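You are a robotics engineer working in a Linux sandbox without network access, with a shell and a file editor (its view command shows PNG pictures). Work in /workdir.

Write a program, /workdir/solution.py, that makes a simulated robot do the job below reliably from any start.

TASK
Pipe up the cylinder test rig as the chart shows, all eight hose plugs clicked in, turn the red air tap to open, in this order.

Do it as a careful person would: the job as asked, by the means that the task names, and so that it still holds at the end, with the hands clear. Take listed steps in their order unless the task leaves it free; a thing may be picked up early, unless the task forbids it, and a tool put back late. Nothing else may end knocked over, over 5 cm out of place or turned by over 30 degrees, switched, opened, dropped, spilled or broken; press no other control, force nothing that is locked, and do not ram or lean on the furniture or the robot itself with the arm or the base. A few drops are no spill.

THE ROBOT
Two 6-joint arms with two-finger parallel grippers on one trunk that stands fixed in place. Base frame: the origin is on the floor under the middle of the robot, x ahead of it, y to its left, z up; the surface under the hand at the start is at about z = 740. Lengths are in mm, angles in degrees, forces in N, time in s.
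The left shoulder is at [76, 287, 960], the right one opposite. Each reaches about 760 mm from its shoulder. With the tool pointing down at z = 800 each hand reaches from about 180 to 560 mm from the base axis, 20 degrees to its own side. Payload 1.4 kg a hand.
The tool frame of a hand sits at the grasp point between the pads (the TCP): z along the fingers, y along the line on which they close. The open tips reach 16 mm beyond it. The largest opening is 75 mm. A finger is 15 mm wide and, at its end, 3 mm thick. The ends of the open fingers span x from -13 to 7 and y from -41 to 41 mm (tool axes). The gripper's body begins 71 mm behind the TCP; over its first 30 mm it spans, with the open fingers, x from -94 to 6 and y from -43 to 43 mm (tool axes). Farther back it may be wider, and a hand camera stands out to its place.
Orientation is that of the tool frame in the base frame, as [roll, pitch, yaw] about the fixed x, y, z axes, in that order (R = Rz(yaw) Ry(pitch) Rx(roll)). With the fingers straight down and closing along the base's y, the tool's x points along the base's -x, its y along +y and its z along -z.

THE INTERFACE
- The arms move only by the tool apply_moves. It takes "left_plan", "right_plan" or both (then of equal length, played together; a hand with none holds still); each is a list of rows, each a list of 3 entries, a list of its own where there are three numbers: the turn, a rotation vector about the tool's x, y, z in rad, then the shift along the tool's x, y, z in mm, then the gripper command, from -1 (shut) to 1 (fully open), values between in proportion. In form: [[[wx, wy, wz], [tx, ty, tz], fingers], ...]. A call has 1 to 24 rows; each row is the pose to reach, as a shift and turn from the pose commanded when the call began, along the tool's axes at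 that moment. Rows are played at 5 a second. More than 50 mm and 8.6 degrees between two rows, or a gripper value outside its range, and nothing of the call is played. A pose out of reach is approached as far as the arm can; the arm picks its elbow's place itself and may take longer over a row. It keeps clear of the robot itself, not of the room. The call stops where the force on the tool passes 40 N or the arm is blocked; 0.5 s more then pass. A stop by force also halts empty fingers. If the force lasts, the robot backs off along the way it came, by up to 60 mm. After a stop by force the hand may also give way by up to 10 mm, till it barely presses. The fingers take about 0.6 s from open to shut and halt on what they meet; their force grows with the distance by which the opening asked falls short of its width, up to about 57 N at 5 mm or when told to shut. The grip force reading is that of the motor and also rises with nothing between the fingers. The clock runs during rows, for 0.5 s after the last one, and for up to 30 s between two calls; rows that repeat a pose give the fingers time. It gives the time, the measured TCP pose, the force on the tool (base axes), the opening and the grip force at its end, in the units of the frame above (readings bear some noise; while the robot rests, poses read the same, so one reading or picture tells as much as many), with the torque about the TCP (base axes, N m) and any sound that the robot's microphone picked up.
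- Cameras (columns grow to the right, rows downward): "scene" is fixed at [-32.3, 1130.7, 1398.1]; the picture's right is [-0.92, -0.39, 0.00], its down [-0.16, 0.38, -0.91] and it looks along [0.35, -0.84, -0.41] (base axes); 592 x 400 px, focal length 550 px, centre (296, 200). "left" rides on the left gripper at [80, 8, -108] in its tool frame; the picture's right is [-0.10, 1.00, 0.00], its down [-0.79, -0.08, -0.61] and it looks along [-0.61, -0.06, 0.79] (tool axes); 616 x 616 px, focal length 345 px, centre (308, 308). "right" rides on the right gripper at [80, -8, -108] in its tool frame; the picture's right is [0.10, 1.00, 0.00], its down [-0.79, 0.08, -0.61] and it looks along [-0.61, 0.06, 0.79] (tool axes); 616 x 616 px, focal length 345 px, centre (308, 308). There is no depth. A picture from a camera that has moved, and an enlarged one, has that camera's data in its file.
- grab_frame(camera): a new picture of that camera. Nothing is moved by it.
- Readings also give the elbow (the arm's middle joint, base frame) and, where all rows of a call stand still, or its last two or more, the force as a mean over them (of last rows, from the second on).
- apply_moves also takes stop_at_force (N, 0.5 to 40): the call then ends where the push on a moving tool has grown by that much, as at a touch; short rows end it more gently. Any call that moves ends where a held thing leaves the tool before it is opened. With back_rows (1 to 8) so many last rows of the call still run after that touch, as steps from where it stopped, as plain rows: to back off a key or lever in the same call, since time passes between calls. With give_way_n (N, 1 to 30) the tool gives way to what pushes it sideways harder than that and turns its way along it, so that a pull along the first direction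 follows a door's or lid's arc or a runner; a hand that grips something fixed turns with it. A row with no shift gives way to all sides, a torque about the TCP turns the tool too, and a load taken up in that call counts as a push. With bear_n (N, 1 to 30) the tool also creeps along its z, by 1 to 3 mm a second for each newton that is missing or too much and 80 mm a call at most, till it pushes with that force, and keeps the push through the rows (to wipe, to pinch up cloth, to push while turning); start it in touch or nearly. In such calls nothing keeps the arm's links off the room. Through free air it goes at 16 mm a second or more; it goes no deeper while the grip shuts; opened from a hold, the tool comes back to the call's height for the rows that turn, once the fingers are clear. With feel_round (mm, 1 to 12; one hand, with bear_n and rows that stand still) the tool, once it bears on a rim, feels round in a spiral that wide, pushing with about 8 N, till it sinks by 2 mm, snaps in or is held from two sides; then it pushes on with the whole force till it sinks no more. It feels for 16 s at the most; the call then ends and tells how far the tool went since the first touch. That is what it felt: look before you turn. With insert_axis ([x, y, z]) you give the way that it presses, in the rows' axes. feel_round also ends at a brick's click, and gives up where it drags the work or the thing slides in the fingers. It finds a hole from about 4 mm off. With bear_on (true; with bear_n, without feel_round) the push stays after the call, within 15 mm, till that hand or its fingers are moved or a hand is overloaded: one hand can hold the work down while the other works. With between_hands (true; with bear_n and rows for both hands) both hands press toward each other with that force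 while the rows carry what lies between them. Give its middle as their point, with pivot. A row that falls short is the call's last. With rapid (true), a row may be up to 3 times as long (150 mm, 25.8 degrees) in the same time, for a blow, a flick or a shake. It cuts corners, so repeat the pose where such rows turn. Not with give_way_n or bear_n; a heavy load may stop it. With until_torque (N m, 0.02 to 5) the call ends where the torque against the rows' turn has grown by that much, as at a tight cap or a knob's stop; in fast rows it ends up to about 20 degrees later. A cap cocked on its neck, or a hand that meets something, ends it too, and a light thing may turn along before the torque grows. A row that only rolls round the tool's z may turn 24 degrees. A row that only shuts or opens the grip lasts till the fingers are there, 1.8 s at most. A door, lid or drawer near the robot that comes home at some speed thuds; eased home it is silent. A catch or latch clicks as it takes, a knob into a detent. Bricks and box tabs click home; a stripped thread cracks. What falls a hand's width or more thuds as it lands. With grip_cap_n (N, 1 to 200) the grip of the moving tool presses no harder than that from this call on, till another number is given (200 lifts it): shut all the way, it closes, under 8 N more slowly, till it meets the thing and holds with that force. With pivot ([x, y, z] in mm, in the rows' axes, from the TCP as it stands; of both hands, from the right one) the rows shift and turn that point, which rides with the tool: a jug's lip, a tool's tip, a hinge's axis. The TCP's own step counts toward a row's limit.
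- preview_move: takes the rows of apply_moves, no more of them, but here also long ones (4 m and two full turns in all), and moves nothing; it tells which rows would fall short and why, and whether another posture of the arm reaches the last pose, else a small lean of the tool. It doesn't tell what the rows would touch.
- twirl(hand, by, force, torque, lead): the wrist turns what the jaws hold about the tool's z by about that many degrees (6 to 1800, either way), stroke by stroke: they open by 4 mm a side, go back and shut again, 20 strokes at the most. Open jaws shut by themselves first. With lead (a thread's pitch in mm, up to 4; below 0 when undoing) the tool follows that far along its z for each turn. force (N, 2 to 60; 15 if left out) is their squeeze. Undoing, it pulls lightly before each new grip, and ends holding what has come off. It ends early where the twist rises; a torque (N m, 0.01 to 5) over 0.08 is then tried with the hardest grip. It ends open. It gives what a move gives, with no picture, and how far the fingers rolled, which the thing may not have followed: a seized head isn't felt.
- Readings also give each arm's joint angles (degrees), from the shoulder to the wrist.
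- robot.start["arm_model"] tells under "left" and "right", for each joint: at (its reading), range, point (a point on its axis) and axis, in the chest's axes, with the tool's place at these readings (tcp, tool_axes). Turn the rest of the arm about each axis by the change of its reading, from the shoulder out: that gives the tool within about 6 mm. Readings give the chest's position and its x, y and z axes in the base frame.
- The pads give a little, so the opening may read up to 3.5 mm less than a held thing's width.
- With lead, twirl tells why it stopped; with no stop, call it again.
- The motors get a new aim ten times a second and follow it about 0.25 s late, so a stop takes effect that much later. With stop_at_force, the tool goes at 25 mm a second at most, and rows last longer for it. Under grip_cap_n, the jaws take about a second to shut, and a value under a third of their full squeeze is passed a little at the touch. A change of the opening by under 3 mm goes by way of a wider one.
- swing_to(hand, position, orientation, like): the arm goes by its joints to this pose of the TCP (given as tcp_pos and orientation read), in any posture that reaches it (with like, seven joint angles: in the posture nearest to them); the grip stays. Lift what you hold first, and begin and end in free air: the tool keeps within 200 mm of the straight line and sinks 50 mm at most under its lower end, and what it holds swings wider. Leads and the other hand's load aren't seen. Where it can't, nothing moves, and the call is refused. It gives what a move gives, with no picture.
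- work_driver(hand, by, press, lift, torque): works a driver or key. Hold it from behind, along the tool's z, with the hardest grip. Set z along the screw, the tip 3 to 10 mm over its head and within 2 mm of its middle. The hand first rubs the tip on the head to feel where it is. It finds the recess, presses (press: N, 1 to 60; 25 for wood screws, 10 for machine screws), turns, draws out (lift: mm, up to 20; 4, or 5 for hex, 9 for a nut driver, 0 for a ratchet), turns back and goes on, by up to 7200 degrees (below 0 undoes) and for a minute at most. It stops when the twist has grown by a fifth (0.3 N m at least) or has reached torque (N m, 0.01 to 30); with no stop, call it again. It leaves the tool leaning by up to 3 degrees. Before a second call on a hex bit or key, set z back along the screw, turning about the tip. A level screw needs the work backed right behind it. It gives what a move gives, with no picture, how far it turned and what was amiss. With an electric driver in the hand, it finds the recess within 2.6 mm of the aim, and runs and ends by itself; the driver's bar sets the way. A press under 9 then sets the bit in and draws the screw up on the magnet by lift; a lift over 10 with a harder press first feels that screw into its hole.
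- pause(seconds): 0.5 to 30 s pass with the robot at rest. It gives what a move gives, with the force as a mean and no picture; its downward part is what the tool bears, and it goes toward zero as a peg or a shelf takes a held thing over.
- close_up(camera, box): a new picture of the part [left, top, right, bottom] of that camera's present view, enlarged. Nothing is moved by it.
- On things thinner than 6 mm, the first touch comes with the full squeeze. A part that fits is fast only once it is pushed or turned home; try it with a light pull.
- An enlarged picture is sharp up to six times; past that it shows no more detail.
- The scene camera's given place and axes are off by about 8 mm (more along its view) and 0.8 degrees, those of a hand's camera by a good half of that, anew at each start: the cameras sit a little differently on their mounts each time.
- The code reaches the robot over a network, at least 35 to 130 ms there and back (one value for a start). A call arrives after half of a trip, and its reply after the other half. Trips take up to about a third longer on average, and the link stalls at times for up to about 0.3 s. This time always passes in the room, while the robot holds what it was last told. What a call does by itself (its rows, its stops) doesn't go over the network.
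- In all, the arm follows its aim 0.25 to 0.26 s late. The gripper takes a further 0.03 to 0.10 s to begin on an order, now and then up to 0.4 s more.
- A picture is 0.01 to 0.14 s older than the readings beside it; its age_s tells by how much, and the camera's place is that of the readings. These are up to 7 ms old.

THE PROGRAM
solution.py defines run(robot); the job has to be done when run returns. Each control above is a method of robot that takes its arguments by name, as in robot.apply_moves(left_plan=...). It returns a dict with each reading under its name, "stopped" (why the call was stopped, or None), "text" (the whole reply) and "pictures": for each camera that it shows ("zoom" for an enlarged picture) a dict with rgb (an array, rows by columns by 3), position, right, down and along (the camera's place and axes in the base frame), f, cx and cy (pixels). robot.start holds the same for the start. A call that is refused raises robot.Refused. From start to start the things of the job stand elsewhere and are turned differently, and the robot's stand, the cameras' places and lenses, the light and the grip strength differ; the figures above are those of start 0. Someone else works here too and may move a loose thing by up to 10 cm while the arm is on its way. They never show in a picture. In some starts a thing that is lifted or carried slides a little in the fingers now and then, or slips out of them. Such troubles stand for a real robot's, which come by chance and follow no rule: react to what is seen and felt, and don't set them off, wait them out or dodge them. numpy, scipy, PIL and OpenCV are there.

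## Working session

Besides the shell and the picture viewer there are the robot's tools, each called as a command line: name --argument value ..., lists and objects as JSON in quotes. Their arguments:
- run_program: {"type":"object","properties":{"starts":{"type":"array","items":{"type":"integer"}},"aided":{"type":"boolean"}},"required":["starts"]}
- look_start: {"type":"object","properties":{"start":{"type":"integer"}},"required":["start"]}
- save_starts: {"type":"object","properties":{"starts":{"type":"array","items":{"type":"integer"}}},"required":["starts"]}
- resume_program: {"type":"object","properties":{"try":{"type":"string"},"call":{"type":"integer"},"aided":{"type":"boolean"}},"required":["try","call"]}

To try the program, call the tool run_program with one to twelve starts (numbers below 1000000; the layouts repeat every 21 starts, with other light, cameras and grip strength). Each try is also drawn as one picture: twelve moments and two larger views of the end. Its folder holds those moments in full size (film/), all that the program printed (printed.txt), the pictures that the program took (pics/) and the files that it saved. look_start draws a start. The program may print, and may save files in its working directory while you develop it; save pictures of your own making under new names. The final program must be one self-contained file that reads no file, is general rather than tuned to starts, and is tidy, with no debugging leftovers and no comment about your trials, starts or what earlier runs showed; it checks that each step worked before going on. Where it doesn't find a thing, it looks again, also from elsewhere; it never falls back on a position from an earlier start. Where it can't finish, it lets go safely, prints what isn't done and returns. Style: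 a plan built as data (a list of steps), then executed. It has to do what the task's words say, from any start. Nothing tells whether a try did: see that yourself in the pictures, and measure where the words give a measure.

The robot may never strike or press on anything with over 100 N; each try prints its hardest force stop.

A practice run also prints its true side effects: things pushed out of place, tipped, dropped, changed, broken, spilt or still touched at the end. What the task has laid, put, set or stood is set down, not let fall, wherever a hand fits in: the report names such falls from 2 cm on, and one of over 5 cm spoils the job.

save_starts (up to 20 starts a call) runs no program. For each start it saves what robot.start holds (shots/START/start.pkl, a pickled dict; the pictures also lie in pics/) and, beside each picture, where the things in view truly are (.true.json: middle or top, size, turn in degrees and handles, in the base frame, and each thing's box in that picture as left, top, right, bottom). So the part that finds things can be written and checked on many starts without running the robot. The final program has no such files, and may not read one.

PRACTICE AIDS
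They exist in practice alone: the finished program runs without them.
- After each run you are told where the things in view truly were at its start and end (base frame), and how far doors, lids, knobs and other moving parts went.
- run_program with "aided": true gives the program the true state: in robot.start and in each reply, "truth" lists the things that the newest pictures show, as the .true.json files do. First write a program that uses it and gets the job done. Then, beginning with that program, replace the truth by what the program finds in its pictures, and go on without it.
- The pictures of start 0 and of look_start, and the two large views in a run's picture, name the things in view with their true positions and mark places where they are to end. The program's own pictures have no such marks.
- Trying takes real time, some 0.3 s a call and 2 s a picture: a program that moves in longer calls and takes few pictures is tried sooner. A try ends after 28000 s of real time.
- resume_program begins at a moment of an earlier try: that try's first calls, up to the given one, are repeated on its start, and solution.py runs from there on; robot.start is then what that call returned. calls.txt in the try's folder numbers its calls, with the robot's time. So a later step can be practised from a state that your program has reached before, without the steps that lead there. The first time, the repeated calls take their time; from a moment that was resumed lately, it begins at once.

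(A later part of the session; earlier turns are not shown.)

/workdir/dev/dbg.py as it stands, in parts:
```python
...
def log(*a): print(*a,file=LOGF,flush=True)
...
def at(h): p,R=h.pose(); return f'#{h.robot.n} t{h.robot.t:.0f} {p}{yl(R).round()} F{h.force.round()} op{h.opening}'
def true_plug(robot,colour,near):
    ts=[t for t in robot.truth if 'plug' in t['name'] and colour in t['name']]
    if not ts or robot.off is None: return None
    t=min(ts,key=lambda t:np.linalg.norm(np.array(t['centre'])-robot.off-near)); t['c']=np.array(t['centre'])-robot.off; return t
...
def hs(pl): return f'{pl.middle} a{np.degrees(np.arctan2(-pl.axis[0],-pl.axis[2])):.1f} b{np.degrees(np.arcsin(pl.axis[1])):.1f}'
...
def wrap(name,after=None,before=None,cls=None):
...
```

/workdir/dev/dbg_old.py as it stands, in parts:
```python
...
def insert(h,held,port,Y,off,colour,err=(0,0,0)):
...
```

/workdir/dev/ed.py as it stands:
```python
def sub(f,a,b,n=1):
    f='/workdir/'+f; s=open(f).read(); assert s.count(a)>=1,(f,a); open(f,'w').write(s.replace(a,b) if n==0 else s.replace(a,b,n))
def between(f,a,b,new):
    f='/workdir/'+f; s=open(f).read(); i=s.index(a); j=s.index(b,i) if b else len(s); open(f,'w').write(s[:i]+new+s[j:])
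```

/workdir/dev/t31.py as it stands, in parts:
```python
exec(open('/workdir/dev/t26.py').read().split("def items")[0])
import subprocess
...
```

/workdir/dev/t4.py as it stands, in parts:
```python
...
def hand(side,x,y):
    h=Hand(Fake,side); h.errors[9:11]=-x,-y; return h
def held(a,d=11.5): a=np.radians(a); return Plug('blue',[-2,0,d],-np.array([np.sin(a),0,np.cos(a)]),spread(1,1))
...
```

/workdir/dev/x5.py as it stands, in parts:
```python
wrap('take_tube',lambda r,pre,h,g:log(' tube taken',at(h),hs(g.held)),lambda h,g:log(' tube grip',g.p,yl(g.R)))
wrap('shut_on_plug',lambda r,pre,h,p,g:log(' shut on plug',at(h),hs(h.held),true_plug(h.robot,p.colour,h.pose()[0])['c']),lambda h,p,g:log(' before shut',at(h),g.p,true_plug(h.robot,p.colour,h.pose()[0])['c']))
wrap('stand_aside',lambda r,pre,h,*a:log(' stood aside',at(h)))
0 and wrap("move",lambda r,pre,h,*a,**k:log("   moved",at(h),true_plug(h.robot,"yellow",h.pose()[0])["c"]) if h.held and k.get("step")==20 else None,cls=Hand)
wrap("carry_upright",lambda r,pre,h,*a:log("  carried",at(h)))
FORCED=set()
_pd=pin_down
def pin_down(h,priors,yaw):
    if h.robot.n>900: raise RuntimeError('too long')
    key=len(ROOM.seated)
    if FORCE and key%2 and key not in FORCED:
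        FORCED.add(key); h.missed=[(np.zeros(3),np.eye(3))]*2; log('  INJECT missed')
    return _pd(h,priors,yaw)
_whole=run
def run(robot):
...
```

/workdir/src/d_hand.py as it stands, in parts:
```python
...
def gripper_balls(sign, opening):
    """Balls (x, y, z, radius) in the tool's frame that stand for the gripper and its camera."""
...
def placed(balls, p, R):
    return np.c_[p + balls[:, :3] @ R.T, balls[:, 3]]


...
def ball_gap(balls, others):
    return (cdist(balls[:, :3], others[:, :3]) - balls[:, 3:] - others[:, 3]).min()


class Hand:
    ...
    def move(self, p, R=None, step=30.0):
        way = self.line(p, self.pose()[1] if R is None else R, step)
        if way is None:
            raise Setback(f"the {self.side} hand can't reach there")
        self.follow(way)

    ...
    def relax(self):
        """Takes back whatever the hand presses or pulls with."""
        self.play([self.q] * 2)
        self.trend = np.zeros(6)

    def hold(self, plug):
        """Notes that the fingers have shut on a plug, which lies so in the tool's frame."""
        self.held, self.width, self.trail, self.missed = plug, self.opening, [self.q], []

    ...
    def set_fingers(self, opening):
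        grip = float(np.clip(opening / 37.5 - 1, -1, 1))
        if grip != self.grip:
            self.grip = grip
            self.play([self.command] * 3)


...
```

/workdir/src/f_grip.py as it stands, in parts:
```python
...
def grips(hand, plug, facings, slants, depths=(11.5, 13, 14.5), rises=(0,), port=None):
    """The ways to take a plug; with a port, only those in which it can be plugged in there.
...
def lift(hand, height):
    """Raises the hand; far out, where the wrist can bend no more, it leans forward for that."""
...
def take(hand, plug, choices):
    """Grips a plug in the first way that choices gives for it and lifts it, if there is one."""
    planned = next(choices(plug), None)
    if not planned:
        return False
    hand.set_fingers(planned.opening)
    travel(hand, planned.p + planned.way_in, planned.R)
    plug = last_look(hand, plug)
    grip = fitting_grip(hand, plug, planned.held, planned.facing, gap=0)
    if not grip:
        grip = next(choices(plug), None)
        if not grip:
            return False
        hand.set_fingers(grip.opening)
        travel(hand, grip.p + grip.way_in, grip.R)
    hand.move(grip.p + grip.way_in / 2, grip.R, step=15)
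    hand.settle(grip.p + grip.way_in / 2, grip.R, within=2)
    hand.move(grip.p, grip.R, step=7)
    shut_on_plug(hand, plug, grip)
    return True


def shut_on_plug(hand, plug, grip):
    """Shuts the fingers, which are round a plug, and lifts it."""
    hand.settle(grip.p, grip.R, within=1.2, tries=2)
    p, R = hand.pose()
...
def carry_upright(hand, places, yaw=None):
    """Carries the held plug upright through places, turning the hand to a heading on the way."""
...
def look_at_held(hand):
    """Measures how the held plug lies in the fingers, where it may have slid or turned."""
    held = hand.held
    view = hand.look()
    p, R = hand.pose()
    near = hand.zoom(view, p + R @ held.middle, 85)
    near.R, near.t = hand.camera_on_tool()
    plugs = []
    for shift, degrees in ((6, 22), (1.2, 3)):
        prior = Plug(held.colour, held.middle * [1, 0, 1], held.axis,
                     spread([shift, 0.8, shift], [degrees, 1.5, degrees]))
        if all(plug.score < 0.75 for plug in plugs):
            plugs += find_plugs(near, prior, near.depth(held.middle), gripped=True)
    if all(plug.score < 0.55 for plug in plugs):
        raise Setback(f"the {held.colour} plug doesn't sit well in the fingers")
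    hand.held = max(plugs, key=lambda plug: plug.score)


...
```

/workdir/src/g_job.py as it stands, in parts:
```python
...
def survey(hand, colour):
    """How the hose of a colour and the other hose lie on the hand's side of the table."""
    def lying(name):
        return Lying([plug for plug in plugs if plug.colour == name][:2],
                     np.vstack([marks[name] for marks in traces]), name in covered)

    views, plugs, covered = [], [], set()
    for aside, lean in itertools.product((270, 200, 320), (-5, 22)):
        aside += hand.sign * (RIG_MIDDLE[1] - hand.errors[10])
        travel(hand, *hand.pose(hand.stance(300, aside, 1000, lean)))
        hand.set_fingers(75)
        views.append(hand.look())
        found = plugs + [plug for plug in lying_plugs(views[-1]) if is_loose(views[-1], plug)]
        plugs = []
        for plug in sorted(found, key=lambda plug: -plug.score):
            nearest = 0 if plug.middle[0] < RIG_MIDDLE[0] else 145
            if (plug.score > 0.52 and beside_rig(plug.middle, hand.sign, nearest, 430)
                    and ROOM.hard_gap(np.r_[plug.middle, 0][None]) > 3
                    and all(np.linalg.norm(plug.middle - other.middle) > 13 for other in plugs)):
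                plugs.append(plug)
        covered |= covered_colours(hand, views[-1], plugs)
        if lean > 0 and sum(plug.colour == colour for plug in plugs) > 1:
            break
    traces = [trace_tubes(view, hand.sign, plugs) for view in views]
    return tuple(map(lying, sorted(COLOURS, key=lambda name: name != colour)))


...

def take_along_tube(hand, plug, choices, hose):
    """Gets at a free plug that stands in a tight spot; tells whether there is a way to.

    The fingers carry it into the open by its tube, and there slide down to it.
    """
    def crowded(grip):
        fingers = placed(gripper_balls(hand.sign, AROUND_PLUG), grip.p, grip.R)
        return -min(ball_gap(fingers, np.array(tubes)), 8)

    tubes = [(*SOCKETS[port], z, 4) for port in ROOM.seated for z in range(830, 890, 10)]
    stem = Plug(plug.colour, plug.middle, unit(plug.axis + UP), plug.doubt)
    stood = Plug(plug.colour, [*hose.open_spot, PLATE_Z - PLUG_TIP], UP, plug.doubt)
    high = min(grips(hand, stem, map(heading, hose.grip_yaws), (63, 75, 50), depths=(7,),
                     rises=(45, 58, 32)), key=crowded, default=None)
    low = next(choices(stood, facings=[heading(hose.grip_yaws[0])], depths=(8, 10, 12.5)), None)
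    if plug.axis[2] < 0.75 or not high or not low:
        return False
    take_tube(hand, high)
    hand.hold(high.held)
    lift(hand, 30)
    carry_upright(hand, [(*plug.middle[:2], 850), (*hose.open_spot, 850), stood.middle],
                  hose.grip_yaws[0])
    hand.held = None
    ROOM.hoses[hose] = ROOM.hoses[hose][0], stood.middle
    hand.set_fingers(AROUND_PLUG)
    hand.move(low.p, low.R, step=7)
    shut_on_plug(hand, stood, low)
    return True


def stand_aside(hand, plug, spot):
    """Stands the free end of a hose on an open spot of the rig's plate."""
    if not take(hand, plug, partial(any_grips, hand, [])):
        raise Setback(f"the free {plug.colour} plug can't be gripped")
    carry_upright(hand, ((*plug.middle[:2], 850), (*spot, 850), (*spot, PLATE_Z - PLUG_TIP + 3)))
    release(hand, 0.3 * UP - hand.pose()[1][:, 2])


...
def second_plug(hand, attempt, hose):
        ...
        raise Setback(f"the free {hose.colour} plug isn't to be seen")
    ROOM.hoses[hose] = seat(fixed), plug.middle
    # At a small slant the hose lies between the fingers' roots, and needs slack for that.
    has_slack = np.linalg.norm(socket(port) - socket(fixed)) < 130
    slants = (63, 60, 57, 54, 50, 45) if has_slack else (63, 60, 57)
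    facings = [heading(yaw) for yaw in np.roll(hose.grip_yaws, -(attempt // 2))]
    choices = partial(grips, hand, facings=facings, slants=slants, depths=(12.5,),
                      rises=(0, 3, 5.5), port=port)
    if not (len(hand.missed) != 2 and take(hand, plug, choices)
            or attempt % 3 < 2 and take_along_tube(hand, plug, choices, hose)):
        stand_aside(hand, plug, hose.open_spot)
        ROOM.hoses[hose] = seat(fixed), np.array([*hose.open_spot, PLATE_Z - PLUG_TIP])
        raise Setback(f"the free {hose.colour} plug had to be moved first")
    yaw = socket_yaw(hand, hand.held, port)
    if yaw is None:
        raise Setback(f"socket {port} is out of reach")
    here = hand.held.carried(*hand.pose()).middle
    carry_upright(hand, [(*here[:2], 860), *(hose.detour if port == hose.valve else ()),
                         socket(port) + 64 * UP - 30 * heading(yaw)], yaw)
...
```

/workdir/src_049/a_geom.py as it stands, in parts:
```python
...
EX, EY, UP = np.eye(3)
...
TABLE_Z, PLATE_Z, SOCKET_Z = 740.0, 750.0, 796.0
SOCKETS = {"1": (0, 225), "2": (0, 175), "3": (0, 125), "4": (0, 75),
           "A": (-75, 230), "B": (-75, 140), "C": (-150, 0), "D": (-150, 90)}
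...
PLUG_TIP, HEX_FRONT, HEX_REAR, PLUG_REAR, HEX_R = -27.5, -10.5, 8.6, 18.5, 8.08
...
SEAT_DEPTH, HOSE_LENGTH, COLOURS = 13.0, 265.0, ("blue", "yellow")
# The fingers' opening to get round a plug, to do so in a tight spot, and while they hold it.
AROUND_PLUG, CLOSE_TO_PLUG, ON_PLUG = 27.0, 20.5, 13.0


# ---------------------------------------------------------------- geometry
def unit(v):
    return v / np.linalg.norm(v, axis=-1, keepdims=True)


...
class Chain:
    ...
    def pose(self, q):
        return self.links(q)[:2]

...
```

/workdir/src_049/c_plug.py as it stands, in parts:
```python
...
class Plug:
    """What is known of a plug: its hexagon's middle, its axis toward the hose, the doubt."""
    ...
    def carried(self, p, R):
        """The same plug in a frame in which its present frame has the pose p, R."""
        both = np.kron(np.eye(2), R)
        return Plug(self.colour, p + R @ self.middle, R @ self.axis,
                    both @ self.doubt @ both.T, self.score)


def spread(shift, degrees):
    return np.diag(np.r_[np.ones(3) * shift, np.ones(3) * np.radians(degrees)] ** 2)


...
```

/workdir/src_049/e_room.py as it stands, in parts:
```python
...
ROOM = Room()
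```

```bash
cd /workdir && cat runs/057_start125/log.txt | cut -c1-220; ls runs/057_start125/pics | tail -40; cat pic.py
```

```text
STEP find the rig right #1 t457
  travel #5 t465 [-167.5  118.8 1000.8][ 0. 45.  0.] F[-2. -3. -1.] op74.9 cpu0.1
  travel #8 t470 [-126.8   25.7  989.4][60. 45.  0.] F[-0.  1. -0.] op74.9 cpu0.2
  travel #11 t474 [-187.1   64.4  865.3][25. 50. -0.] F[-3. -2.  1.] op74.9 cpu0.2
  travel #14 t478 [-161.    41.8  973.6][40. 30.  0.] F[-2.  0. -1.] op74.9 cpu0.2
  travel #17 t482 [-184.3  108.9  981.5][ 5. 30. -0.] F[-4. -5. -3.] op74.9 cpu0.1
STEP yellow hose into D right #19 t483
STEP yellow hose into 3 right #19 t483
  travel #21 t489 [-174.8   -8.6  876.3][50. 35.  0.] F[-4. -1.  0.] op27.3 cpu0.2
   loose #24 ['[-116.3   90.9  771.8] az-83 t17 s0.58 d[ 6.7  6.9 -3.2] Ty149t16']
   loose #25 ['[-123.8   78.9  782.7] az-107 t30 s0.65 d[-0.8 -5.1  7.7] Ty149t16', '[-24.4 146.3 807.5] az-133 t58 s0.48 d[50.6  6.3  1.5] Ty131t0']
  travel #26 t493 [-123.4   -8.6  862.6][95. 40. -0.] F[-4. -1.  0.] op27.3 cpu0.2
   loose #29 ['[-123.2   80.1  779.1] az-60 t24 s0.60 d[-0.2 -3.9  4.1] Ty149t16']
 no grip
 tube grip [-121.3   64.2  827.9] [60.  69.3 10.2]
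  travel #30 t498 [-138.8   26.   842.8][60. 69. 10.] F[ 2.  0. -2.] op27.3 cpu0.2
 tube taken #34 t503 [-121.4   64.8  823.1][60. 69. 10.] F[ 0. -0.  1.] op4.5 [38.1  0.  27.4] a63.0 b-0.0
  carried #38 t509 [-99.2  59.6 825.3][60. 63. -0.] F[0. 0. 0.] op4.5
 before shut #40 t512 [-97.4  60.3 797.4][60. 65. -1.] F[-1.  0.  3.] op26.6 [-102.9   55.5  783.3] [-106.   73.  772.]
PRINT yellow hose into 3: the fingers don't get round the yellow plug
 let_go at #43 t515 [-96.9  64.9 798.4][61. 67. -1.] F[-1. -0.  6.] op4.5 grip -1.0 missed [array([-102.9,   55.5,  783.3])]
 released #47 t520 [-123.7   19.1  846.8][62. 67. -1.] F[ 4.  3. -3.] op26.6
  travel #48 t523 [-171.7  -11.2  872.1][50. 35. -0.] F[-0. -0. -1.] op26.6 cpu0.2
   loose #51 ['[-121.    77.3  772.9] az-75 t14 s0.55 d[2.  4.3 0.9] Ty149t15']
   loose #52 ['[-121.2   75.9  777.6] az-105 t27 s0.64 d[1.8 2.9 5.6] Ty149t15']
  travel #53 t528 [-120.5   -9.6  859.8][95. 40. -0.] F[-4. -1.  1.] op26.6 cpu0.2
   loose #56 ['[-123.4   72.4  774.8] az-53 t21 s0.61 d[-0.4 -0.6  2.8] Ty149t15']
 no grip
 tube grip [-120.9   58.1  824. ] [60.  67.5  9.8]
  travel #57 t532 [-138.8   20.4  839.3][60. 67. 10.] F[ 4.  2. -4.] op26.6 cpu0.2
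 tube taken #60 t536 [-120.3   58.1  821.8][60. 68. 10.] F[-2. -0.  1.] op4.5 [38.1  0.  27.4] a63.0 b-0.0
  carried #64 t542 [-101.3   59.6  827. ][60. 63. -0.] F[-2. -1.  3.] op4.5
 before shut #66 t545 [-97.7  57.6 792.6][60. 62. -1.] F[-2. -1.  2.] op26.6 [-103.9   53.8  782. ] [-121.   72.  768.]
PRINT yellow hose into 3: the fingers don't get round the yellow plug
 let_go at #69 t548 [-103.    54.8  784.6][60. 60.  0.] F[-2. -1.  4.] op2.8 grip -1.0 missed [array([-103.9,   53.8,  782. ])]
 released #73 t553 [-126.3   11.8  836.4][61. 61. -0.] F[ 3.  2. -3.] op26.6
  travel #74 t555 [-205.4   34.2  864.9][50. 35.  0.] F[ 0. -0.  1.] op26.6 cpu0.2
   loose #77 ['[-112.9   83.1  772.8] az-123 t33 s0.66 d[9.1 4.1 1.8] Ty149t26']
  travel #78 t561 [-112.7   -4.9  852. ][95. 40. -1.] F[-5. -1. -0.] op26.6 cpu0.2
   loose #81 []
   loose #82 ['[-124.3   89.9  767.2] az-41 t29 s0.57 d[-2.3 10.9 -3.8] Ty149t26']
  travel #83 t566 [-144.3    5.9  927.4][75. 15.  0.] F[6. 3. 1.] op26.6 cpu0.1
   loose #86 []
   loose #87 []
   loose #88 ['[-123.9   78.1  774.3] az-44 t26 s0.63 d[-1.9 -0.9  3.3] Ty149t26']
  travel #89 t572 [-214.5   53.1  875.2][20. 35.  0.] F[ 1. -1.  2.] op26.6 cpu0.2
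   loose #92 []
   loose #93 ['[-124.    79.9  772.2] az-53 t27 s0.55 d[-2.   0.9  1.2] Ty149t26']
 no grip
 no grip
PRINT yellow hose into 3: the free yellow plug can't be gripped
 let_go at #93 t573 [-214.6   53.   875.2][20. 35.  0.] F[ 0. -1.  1.] op26.6 grip -0.28 missed [array([-103.9,   53.8,  782. ])]
  travel #95 t577 [-194.4    4.4  873.6][50. 35.  0.] F[1. 3. 0.] op26.6 cpu0.2
   loose #98 ['[-109.6   86.3  768.7] az-75 t19 s0.48 d[12.4  7.3 -2.3] Ty149t26']
   loose #99 ['[-112.9   81.1  773.9] az-114 t34 s0.64 d[9.1 2.1 2.9] Ty149t26']
  travel #100 t582 [-115.8   -6.4  852.8][95. 40.  0.] F[-4. -0. -0.] op26.6 cpu0.2
   loose #103 []
   loose #104 ['[-122.5   77.   771.7] az-46 t26 s0.69 d[-0.5 -2.   0.7] Ty149t26']
  travel #105 t586 [-148.6   -3.   923.7][75. 15. -0.] F[ 1. -0. -0.] op26.6 cpu0.1
   loose #108 ['[-123.8   78.9  772.7] az-45 t26 s0.70 d[-1.8 -0.1  1.7] Ty149t26']
 no grip
 tube grip [-118.8   64.   821.6] [60.  66.9 12.4]
  travel #109 t592 [-136.5   26.4  842.1][60. 67. 13.] F[-1. -0.  2.] op26.6 cpu0.3
 tube taken #113 t597 [-117.8   64.9  819.2][60. 67. 12.] F[-1. -1.  1.] op4.5 [38.1  0.  27.4] a63.0 b-0.0
  carried #117 t603 [-99.3  59.9 828. ][60. 64. -0.] F[-1. -0.  2.] op4.5
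 before shut #119 t606 [-99.3  57.2 788.7][60. 64. -0.] F[0. 0. 2.] op27.6 [-102.9   55.5  783.3] [-122.   78.  765.]
PRINT yellow hose into 3: the fingers don't get round the yellow plug
 let_go at #122 t610 [-101.9   55.2  784.2][60. 63. -0.] F[-0.  0.  2.] op3.1 grip -1.0 missed [array([-102.9,   55.5,  783.3])]
 released #126 t614 [-126.9   10.8  832.6][60. 64. -1.] F[ 1.  2. -4.] op27.3
END 126 613.9
436_right.json
436_right.png
437_zoom.json
437_zoom.png
441_right.json
441_right.png
442_zoom.json
442_zoom.png
443_zoom.json
443_zoom.png
446_right.json
446_right.png
447_zoom.json
447_zoom.png
448_zoom.json
448_zoom.png
449_zoom.json
449_zoom.png
452_right.json
452_right.png
453_zoom.json
453_zoom.png
454_zoom.json
454_zoom.png
458_right.json
458_right.png
459_zoom.json
459_zoom.png
460_zoom.json
460_zoom.png
463_right.json
463_right.png
464_zoom.json
464_zoom.png
465_zoom.json
465_zoom.png
468_right.json
468_right.png
469_zoom.json
469_zoom.png
import sys,glob,json,re
# usage: pic.py run call... -> picture files of those call numbers (nearest earlier look; 'fN' nearest earlier full frame)
d=sorted(glob.glob('/workdir/runs/'+sys.argv[1]+'*'))[-1]
calls=[l.split() for l in open(d+'/calls.txt') if l[0].isdigit()]
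looks=[int(c[0]) for c in calls if c[3] in('grab_frame','close_up')]
full=[int(c[0]) for c in calls if c[3]=='grab_frame']
files=[f for f in sorted(glob.glob(d+'/pics/*.png'),key=lambda f:int(f.split('/')[-1].split('_')[0])) if not f.split('/')[-1].startswith('000')]
m=dict(zip(looks[::-1],files[::-1]))
print(*[m[max(n for n in (full if a[0]=='f' else looks) if n<=int(a.lstrip('f')))] for a in sys.argv[2:]])
```

```bash
cd /workdir && cat > /tmp/e2.py <<'EOF'
import sys; sys.path.insert(0,'/workdir/dev')
from ed import *
between('src/g_job.py','def take_along_tube(','def stand_aside','''def take_by_neck(hand, plug, hose):
    """Takes a hose right behind a plug that stands in a tight spot, if there is a way to.

    The fingers carry the plug into the open by its tube, and there slide down to it.
    """
    def crowded(grip):
        fingers = placed(gripper_balls(hand.sign, AROUND_PLUG), grip.p, grip.R)
        return -min(ball_gap(fingers, np.array(tubes)), 8)

    tubes = [(*SOCKETS[port], z, 4) for port in ROOM.seated for z in range(830, 890, 10)]
    stem = Plug(plug.colour, plug.middle, unit(plug.axis + UP), plug.doubt)
    grip = min(grips(hand, stem, map(heading, hose.grip_yaws), (63, 75, 50), depths=(5,),
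                     rises=(45, 58, 32)), key=crowded, default=None)
    if plug.axis[2] < 0.75 or not grip:
        return False
    take_tube(hand, grip)
    hand.hold(grip.held)
    lift(hand, 30)
    stood = Plug(plug.colour, [*hose.open_spot, PLATE_Z - PLUG_TIP], UP, plug.doubt)
    carry_upright(hand, [(*plug.middle[:2], 850), (*hose.open_spot, 850), stood.middle],
                  hose.grip_yaws[0])
    p, R = hand.pose()
    hand.set_fingers(ALONG_TUBE)
    hand.move(np.r_[p[:2], stood.at(PLUG_REAR)[2]], step=4)
    hand.relax()
    hand.set_fingers(0)
    p, R = hand.pose()
    hand.held = stood.carried(-R.T @ p, R.T)
    lift(hand, 30)
    return True


''')
sub('src/g_job.py','take_along_tube(hand, plug, choices, hose)','take_by_neck(hand, plug, hose)')
sub('src/a_geom.py','''AROUND_PLUG, CLOSE_TO_PLUG, ON_PLUG = 27.0, 20.5, 13.0
''','''AROUND_PLUG, CLOSE_TO_PLUG, ON_PLUG = 27.0, 20.5, 13.0
ALONG_TUBE = 8.0
''')
sub('src/f_grip.py','''    shut_on_plug(hand, plug, grip)
    return True


def shut_on_plug(hand, plug, grip):
    """Shuts the fingers, which are round a plug, and lifts it."""
''','')
sub('src/f_grip.py','''    lift(hand, 30)


def take_tube''','''    lift(hand, 30)
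    return True


def take_tube''')
sub('src/f_grip.py','''    plugs = []
    for shift, degrees in ((6, 22), (1.2, 3)):
        prior = Plug(held.colour, held.middle * [1, 0, 1], held.axis,
                     spread([shift, 0.8, shift], [degrees, 1.5, degrees]))
''','''    plugs, sway = [], 1 if hand.opening > ALONG_TUBE + 2 else 4
    for shift, degrees in ((6, 22), (1.2, 3)):
        prior = Plug(held.colour, held.middle * [1, 0, 1], held.axis,
                     spread([shift, 0.8 * sway, shift], [degrees, 1.5 * sway, degrees]))
''')
between('dev/x5.py',"wrap('shut_on_plug'","wrap('stand_aside'","wrap('take_by_neck',lambda r,pre,h,p,hose:log(' neck',r,at(h),r and hs(h.held),true_plug(h.robot,p.colour,h.pose()[0])['c']))\n")
EOF
python3 /tmp/e2.py && ./mk.sh dev/x5.py && sed -n 44,90p dev/dbg.py | cut -c1-260
```

```text
        pre=before(*a,**k) if before else None
        r=f(*a,**k)
        if after: after(r,pre,*a,**k)
        return r
    if cls: setattr(cls,name,g)
    else: globals()[name]=g
wrap('travel',lambda r,pre,h,p,R,*a:log('  travel',at(h),'cpu%.1f'%(time.process_time()-pre)),lambda *a:time.process_time())
wrap('loose_plugs',lambda r,pre,h,v,pr,sz,*a,**k:log('   loose',f'#{h.robot.n}',[vs(h.robot,p) for p in r]))
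wrap('survey',lambda r,pre,h,*a:log(' survey',f'#{h.robot.n}','open',lies_open(r[0].plugs),'covered',r[0].covered,r[1].covered,[vs(h.robot,p) for p in r[0].plugs],'other',[p.middle[:2].round() for p in r[1].plugs]))
wrap('take',lambda r,pre,h,*a:log(' took',at(h),hs(h.held)) if r else log(' no grip'))
wrap('let_go',None,lambda h:log(' let_go at',at(h),'grip',h.grip,'missed',[m[0] for m in h.missed]))
wrap('shift_by_tube',lambda r,pre,h,*a:log(' by tube',r,at(h)))
wrap('lift',None,lambda h,z:log('  lift',z,at(h)) if z>150 else None)
wrap('lower_tubes',lambda r,pre,v,sd,pl,sc:log('   lower',f'#{list(HANDS.values())[0].robot.n}',r,round(sc,1)))
wrap('lay_down',lambda r,pre,h,*a:log(' laid'))
wrap('check_plugs',lambda r,pre,h,*a:log(' checked',ROOM.seated))
wrap('release',lambda r,pre,h,*a:log(' released',at(h)))
wrap('tap_angle',lambda r,pre,h,*a:log(' tap',r,[t.get('now') for t in h.robot.truth if 'tap' in t['name']]))
wrap('socket_yaw',lambda r,pre,*a:None)
LAST={}; VIEWS=[]
def _fp(r,pre,view,prior,dist,gripped=False):
    if not gripped and view.f>400: VIEWS.append(dict(n=list(HANDS.values())[0].robot.n,R=view.R,t=view.t,gains=[h.gains for h in HANDS.values()],prior=(prior.colour,prior.middle,prior.axis,prior.doubt),truth=[t for t in list(HANDS.values())[0].robot.truth if '
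    if gripped:
        LAST['held']=r; REC.append(dict(n=list(HANDS.values())[0].robot.n,picture={k:v for k,v in view.picture.items()},rgb=view.rgb.clip(0,255).astype(np.uint8),R=view.R,t=view.t,prior=(prior.colour,prior.middle,prior.axis)))
        REC[-1]['picture'].pop('rgb'); log('   heldfit',[hs(p)+f' s{p.score:.2f}' for p in r])
wrap('find_plugs',_fp)
def _lh(r,pre,h):
    p,R=h.pose(); log('  held',at(h),hs(h.held),'|',vs(h.robot,h.held.carried(p,R)))
    t=true_plug(h.robot,h.held.colour,p)
    if t: REC[-1]['true']=(R.T@(t['c']-p),t['tilt'],R.T@UP)
wrap('look_at_held',_lh)
PR={}
def _pb(h,port): PR['on']=port; PR['l']=[]; PR['tip']=h.held.at(PLUG_TIP); p,R=h.pose(); PR['l'].append(f'{p+R@PR["tip"]-socket(port)}')
def _pa(r,pre,h,port): PR['on']=None; log('  press',port,r,*PR['l'])
wrap('press_in',_pa,_pb)
def _pl(r,pre,h,c):
    if PR.get('on'): p,R=h.pose(); w=p+R@PR['tip']-socket(PR['on']); PR['l'].append(f'({w[0]:.0f},{w[1]:.0f},{w[2]:.1f}|{h.force[2]:.0f})')
wrap('play',_pl,cls=Hand)
_settle=Hand.settle; SET=[]
def settle(h,p,R,within=.8,tries=4):
    e=[]
    for _ in range(tries):
        e.append(h.pose()[0]-p); n=h.robot.n; q0,t0,c0,g=h.q,h.trend,h.command,h.joints(p,R); _settle(h,p,R,within,1)
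        if h.robot.n==n: break
        SET.append((h.side,n,q0,g,h.q,t0,h.trend,c0,h.command))
    else: e.append(h.pose()[0]-p)
    if len(e)>3: log('    settle',*e)
```

resume_program --try "052_start125" --call 314 --aided true

```text
start 125: the program ran to its end; ended at 547 s after 66 calls; force stops 0; side effects: none; picture: runs/058_start125/film.png
truly, at the start (base frame, mm): yellow air hose middle [546.0, 352.0, 744.0]; yellow hose plug middle [465.0, 404.0, 748.0], turned 74.0 degrees; yellow hose plug middle [451.0, 352.0, 748.0], turned 74.0 degrees; blue air hose middle [437.0, 276.0, 744.0]; blue hose plug middle [345.0, 298.0, 748.0], turned 93.0 degrees; blue hose plug middle [347.0, 244.0, 748.0], turned 93.0 degrees; yellow air hose middle [446.0, -184.0, 744.0]; yellow hose plug middle [376.0, -129.0, 748.0], turned 58.0 degrees; yellow hose plug middle [348.0, -174.0, 748.0], turned 58.0 degrees; blue air hose middle [587.0, -212.0, 744.0]; blue hose plug middle [492.0, -224.0, 748.0], turned 114.0 degrees; blue hose plug middle [514.0, -273.0, 748.0], turned 113.0 degrees; red air tap middle [566.0, -55.0, 796.0], turned to 0.0 degrees (shut 0.0, open -90.0); valve bonnet middle [381.0, -422.0, 767.0], turned 90.0 degrees; valve bonnet middle [444.0, -419.0, 767.0], turned 85.0 degrees
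truly, at the end (base frame, mm): yellow air hose middle [538.0, 126.0, 896.0]; yellow hose plug middle [569.0, 170.0, 806.0], turned 25.0 degrees; yellow hose plug middle [494.0, 85.0, 806.0], turned 131.0 degrees; blue air hose middle [540.0, 148.0, 895.0]; blue hose plug middle [495.0, 175.0, 807.0], turned 28.0 degrees; blue hose plug middle [569.0, 120.0, 806.0], turned 92.0 degrees; yellow air hose middle [487.0, 65.0, 890.0]; yellow hose plug middle [419.0, 35.0, 806.0], turned 147.0 degrees; yellow hose plug middle [569.0, 70.0, 807.0], turned 176.0 degrees; blue air hose middle [465.0, -294.0, 744.0]; blue hose plug middle [375.0, -238.0, 748.0], turned 76.0 degrees; red air tap middle [566.0, -55.0, 796.0], turned to 0.0 degrees (shut 0.0, open -90.0); piping chart middle [734.0, 60.0, 873.0], turned -88.0 degrees; blue t-shirt middle [318.0, 653.0, 766.0], its own corners (two of the hem, then the upper outer ends) [[429.0, 600.0, 742.0], [307.0, 577.0, 742.0], [411.0, 723.0, 751.0], [405.0, 525.0, 741.0]], the middle of its top edge [217.0, 619.0, 743.0], 17% lying open; valve bonnet middle [568.0, -420.0, 767.0], turned 83.0 degrees; valve bonnet middle [504.0, -422.0, 767.0], turned 92.0 degrees
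truly, parts that move: red air tap turns from 0 (shut) to -90 (open) degrees: 0 at the start, 0 to 0 on the way, 0 at the end
```

```bash
cd /workdir && cat runs/058_start125/log.txt | cut -c1-220 | tail -n +8
```

```text
STEP yellow hose into 3 right #19 t484
  travel #21 t489 [-172.5   -8.2  876.8][50. 35.  0.] F[-1. -0.  1.] op27.3 cpu0.2
   loose #24 ['[-116.9   90.5  772.4] az-83 t17 s0.57 d[ 6.1  6.5 -2.6] Ty149t16']
   loose #25 ['[-122.2   82.4  779.1] az-98 t24 s0.65 d[ 0.8 -1.6  4.1] Ty149t16', '[-14.4 157.6 803.2] az-137 t53 s0.51 d[60.6 17.6 -2.8] Ty131t0']
  travel #26 t494 [-124.6   -5.3  856.7][95. 40.  0.] F[-4. -1.  0.] op27.3 cpu0.2
   loose #29 ['[-123.9   80.9  776.4] az-43 t16 s0.64 d[-0.9 -3.1  1.4] Ty149t16']
 no grip
 tube grip [-120.9   71.   825.6] [60. 65.  8.]
  travel #30 t499 [-138.2   35.6  844.4][60. 65.  8.] F[0. 0. 2.] op27.3 cpu0.3
 tube taken #33 t503 [-120.1   71.7  823.7][60. 65.  8.] F[-1. -2.  1.] op4.5 [38.1  0.  25.4] a63.0 b-0.0
  carried #37 t509 [-99.3  61.5 826.4][60. 64. -0.] F[-0.  0.  2.] op4.5
 neck True #42 t516 [-97.4  62.9 831.4][60. 65. -0.] F[ 0.  1. -3.] op4.5 [28.3  3.2 10.1] a65.6 b-1.1 [-96.  68. 796.]
  carried #47 t523 [ -9.3  98.4 891. ][65. 65. -1.] F[-7. -4.  0.] op4.5
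   heldfit ['[25.6  1.3 16.5] a66.8 b-4.3 s0.89']
  held #51 t526 [  3.4 126.  878.7][65. 65. -1.] F[-4. -2.  0.] op4.5 [25.6  1.3 16.5] a66.8 b-4.3 | [  4.3 130.2 844. ] az-1 t3 s0.89 d[-0.7  1.2  1. ] Ty173t4
   # 57 apply_moves STOP: stopped in row 2 (right hand): the arm was blocked (hand on something outside); the commanded pose is now the measured one {}
   # 58 apply_moves STOP: stopped in row 4 (right hand): the arm was blocked (hand on something outside); the commanded pose is now the measured one {}
   # 59 apply_moves STOP: stopped in row 4 (right hand): the arm was blocked (hand on something outside); the commanded pose is now the measured one {}
   # 60 apply_moves STOP: stopped in row 6 (right hand): the arm was blocked (hand on something outside); the commanded pose is now the measured one {'heard': 'snap'}
  press 3 True [-0.4 -0.4  4.4] (-1,-2,-5.5|5) (-2,-4,-9.9|6) (-0,2,-5.5|1) (-0,1,-5.7|0) (-1,-1,-8.2|2) (-3,-2,-12.2|3) (1,-2,-12.2|3) (1,-0,-8.1|-3) (0,-2,-12.4|2)
 released #66 t547 [-29.6  62.9 872.3][67. 65. -4.] F[ 0.  1. -1.] op26.6
END 66 546.6
```

```bash
cd /workdir && tail -22 runs/058_start125/calls.txt | cut -c1-200; grep -c "blocked" runs/052_*/calls.txt; grep -h "blocked" runs/052_start110/calls.txt | head -20 | cut -c1-200; ls runs/058_start125/film runs/058_start125/pics | tail -30
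```

```text
359 520.9 s apply_moves
360 522.2 s apply_moves
361 523.4 s apply_moves
362 524.9 s apply_moves
363 526.0 s pause
364 526.0 s grab_frame
365 526.3 s close_up
366 527.7 s apply_moves
367 528.8 s apply_moves
368 529.8 s apply_moves
369 531.5 s apply_moves
370 532.6 s apply_moves
371 534.1 s apply_moves
372 535.9 s apply_moves
373 537.8 s apply_moves
374 540.0 s apply_moves
375 541.0 s apply_moves
376 542.0 s apply_moves
377 542.9 s apply_moves
378 544.3 s apply_moves
379 545.2 s apply_moves
380 546.6 s apply_moves
runs/052_start110/calls.txt:0
runs/052_start122/calls.txt:0
runs/052_start123/calls.txt:0
runs/052_start124/calls.txt:0
runs/052_start125/calls.txt:0
runs/052_start132/calls.txt:0
runs/052_start133/calls.txt:0
runs/052_start135/calls.txt:0
runs/052_start137/calls.txt:0
runs/052_start139/calls.txt:0
runs/052_start220/calls.txt:0
runs/052_start255/calls.txt:0
10_547s.png
11_547s.png

runs/058_start125/pics:
361_right.json
361_right.png
364_right.json
364_right.png
367_right.json
367_right.png
370_right.json
370_right.png
374_right.json
374_right.png
377_right.json
377_right.png
381_right.json
381_right.png
382_zoom.json
382_zoom.png
383_zoom.json
383_zoom.png
386_right.json
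386_right.png
387_zoom.json
387_zoom.png
409_right.json
409_right.png
410_zoom.json
410_zoom.png
```

View /workdir/runs/058_start125/film.png

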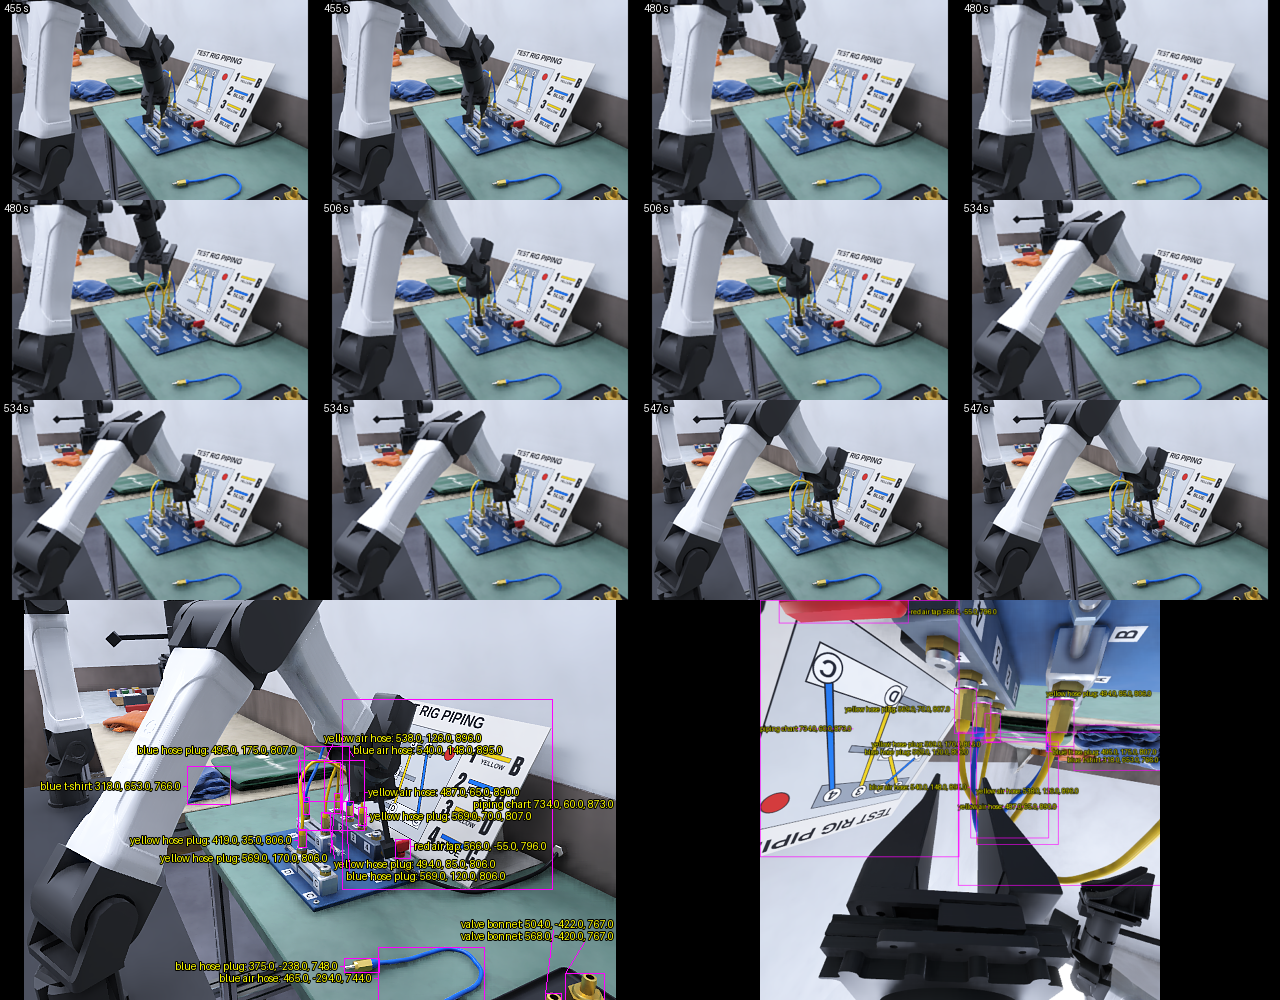

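```bash
cd /workdir && for d in runs/04[0-9]_*; do [ -f $d/log.txt ] && echo $d $(grep -c "press " $d/log.txt) $(grep -c "blocked" $d/log.txt); done | head -40; grep -h -B3 "press 3" runs/04[0-7]_*/log.txt | cut -c1-230 | tail -24
```

```text
runs/040_start38 0 0
runs/040_start43 0 0
runs/040_start49 0 0
runs/040_start53 0 0
runs/041_start14 0 0
runs/041_start38 0 0
runs/041_start42 0 0
runs/041_start43 0 0
runs/041_start49 0 0
runs/041_start53 0 0
runs/042_start42 0 0
runs/042_start47 0 0
runs/043_start69 8 2
runs/043_start70 8 0
runs/043_start72 8 1
runs/043_start77 8 4
runs/043_start80 8 4
runs/046_start91 8 0
runs/048_start105 13 22
runs/048_start107 16 8
runs/048_start110 0 0
runs/048_start114 4 0
runs/048_start118 4 0
runs/048_start121 6 3
   heldfit ['[-0.5  0.2 16.5] a62.1 b0.1 s0.80']
  held #326 t454 [ -3.7 113.5 857.4][70. 63.  0.] F[-3. -2.  1.] op12.9 [-0.5  0.2 16.5] a62.1 b0.1 | [  1.2 127.7 845.8] az-108 t1 s0.80 d[-0.8  1.7  0.8] Ty160t0
   # 335 apply_moves   {'heard': 'snap'}
  press 3 True [ 0.9 -0.1  3.3] (0,-0,-4.5|5) (0,-1,-7.9|7) (0,-1,-10.0|9) (-1,-2,-12.6|11) (-1,-2,-17.5|16) (1,-1,-11.7|1) (2,0,-10.2|-7) (1,-0,-12.0|1)
--
   heldfit ['[-4.7  0.  13.6] a61.9 b1.2 s0.75']
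  held #316 t421 [ -3.6 112.1 852. ][70. 63. -0.] F[-3. -3.  1.] op14.6 [-4.7  0.  13.6] a61.9 b1.2 | [  1.3 125.6 845.5] az-161 t2 s0.75 d[-0.7  0.6  1.5] Ty131t1
   # 323 apply_moves STOP: stopped in row 2 (right hand): the arm was blocked; the commanded pose is now the measured one {'heard': 'snap'}
  press 3 True [-0.6  0.6  4.6] (1,-1,-3.8|6) (0,-1,-8.2|8) (0,-2,-10.0|11) (-2,-2,-12.6|14) (0,0,-11.5|2) (0,1,-11.8|2) (1,2,-9.4|-3) (0,1,-11.9|3)
--
  held #290 t413 [ -7.2 112.8 848.2][70. 63.  1.] F[-4. -3.  1.] op13.0 [-3.7  0.2 14.8] a62.2 b0.1 | [ -2.4 126.9 840.1] az-48 t1 s0.74 d[-0.4  0.9  1.1] Ty159t1
   # 298 apply_moves STOP: stopped in row 2 (right hand): the arm was blocked; the commanded pose is now the measured one {}
   # 299 apply_moves STOP: stopped in row 4 (right hand): the arm was blocked; the commanded pose is now the measured one {'heard': 'snap'}
  press 3 True [-0.4  0.5  3.3] (1,-1,-3.7|6) (1,-2,-7.6|7) (0,-2,-10.2|12) (1,0,-7.5|0) (1,0,-11.7|0) (0,1,-11.7|2) (1,1,-9.2|-5) (1,-0,-11.7|2)
--
   # 350 apply_moves STOP: stopped in row 2 (right hand): the arm was blocked; the commanded pose is now the measured one {}
   # 351 apply_moves STOP: stopped in row 4 (right hand): the arm was blocked; the commanded pose is now the measured one {}
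   # 352 apply_moves STOP: stopped in row 6 (right hand): the arm was blocked; the commanded pose is now the measured one {'heard': 'snap'}
  press 3 True [-0.2  0.1  3.7] (-0,-0,-3.5|4) (-1,-0,-8.7|8) (0,0,-6.2|0) (-0,1,-7.1|2) (0,0,-11.3|0) (1,-1,-11.8|4) (1,1,-8.8|-5) (2,-1,-11.7|4)
--
   heldfit ['[-2.   0.2 14.2] a63.0 b-0.2 s0.80']
  held #326 t468 [ -6.2 113.2 852.8][70. 63.  0.] F[-3. -2.  1.] op13.0 [-2.   0.2 14.2] a63.0 b-0.2 | [ -1.9 126.1 843.7] az4 t0 s0.80 d[-0.9  1.1  1.7] Ty162t1
   # 333 apply_moves   {'heard': 'snap'}
  press 3 True [0.8 0.4 4.1] (0,-1,-5.4|5) (0,-2,-8.5|8) (-1,-1,-10.3|10) (-1,-2,-13.1|14) (-3,-2,-17.3|16) (0,-0,-12.0|2) (1,0,-10.5|-2) (-1,1,-12.2|3)
```

```bash
cd /workdir && cat > /tmp/e3.py <<'EOF'
import sys; sys.path.insert(0,'/workdir/dev')
from ed import *
sub('src/a_geom.py','''# The fingers' opening to get round a plug, to do so in a tight spot, and while they hold it.
AROUND_PLUG, CLOSE_TO_PLUG, ON_PLUG = 27.0, 20.5, 13.0
ALONG_TUBE = 8.0
''','''# The fingers' opening to get round a plug, in a tight spot, holding it, and sliding on its tube.
AROUND_PLUG, CLOSE_TO_PLUG, ON_PLUG, ALONG_TUBE = 27.0, 20.5, 13.0, 8.0
''')
sub('src/g_job.py','''    if not (len(hand.missed) != 2 and take(hand, plug, choices)
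            or attempt % 3 < 2 and take_by_neck(hand, plug, hose)):
''','''    taken = len(hand.missed) != 2 and take(hand, plug, choices)
    if not (taken or attempt % 3 and take_by_neck(hand, plug, hose)):
''')
sub('src/f_grip.py','''    """Measures how the held plug lies in the fingers, where it may have slid or turned."""
''','''    """Measures how the held plug lies in the fingers, where it may have slid or turned.

    Held by the tube behind it, it may also sway sideways.
    """
''')
between('dev/x5.py','FORCED=set()','_whole=run','''FORCED=set()
_sp=second_plug
def forced(h,attempt,hose):
    if h.robot.n>1100: raise RuntimeError('too long')
    if FORCE and hose not in FORCED:
        FORCED.add(hose); h.missed=[(np.zeros(3),np.eye(3))]*2; log('  INJECT missed'); attempt=1
    return _sp(h,attempt,hose)
PLAN=[tuple(forced if getattr(x,'__name__','')=='second_plug' else x for x in s) for s in PLAN]
''')
EOF
python3 /tmp/e3.py && ./mk.sh dev/x5.py && grep -n "PLAN\|def run\|def carry_out" dev/dbg.py | cut -c1-200
```

```text
102:def carry_out(h,name,action,details):
109:def run(robot):
124:        for name,side,action,*details in PLAN[first:last]:
```

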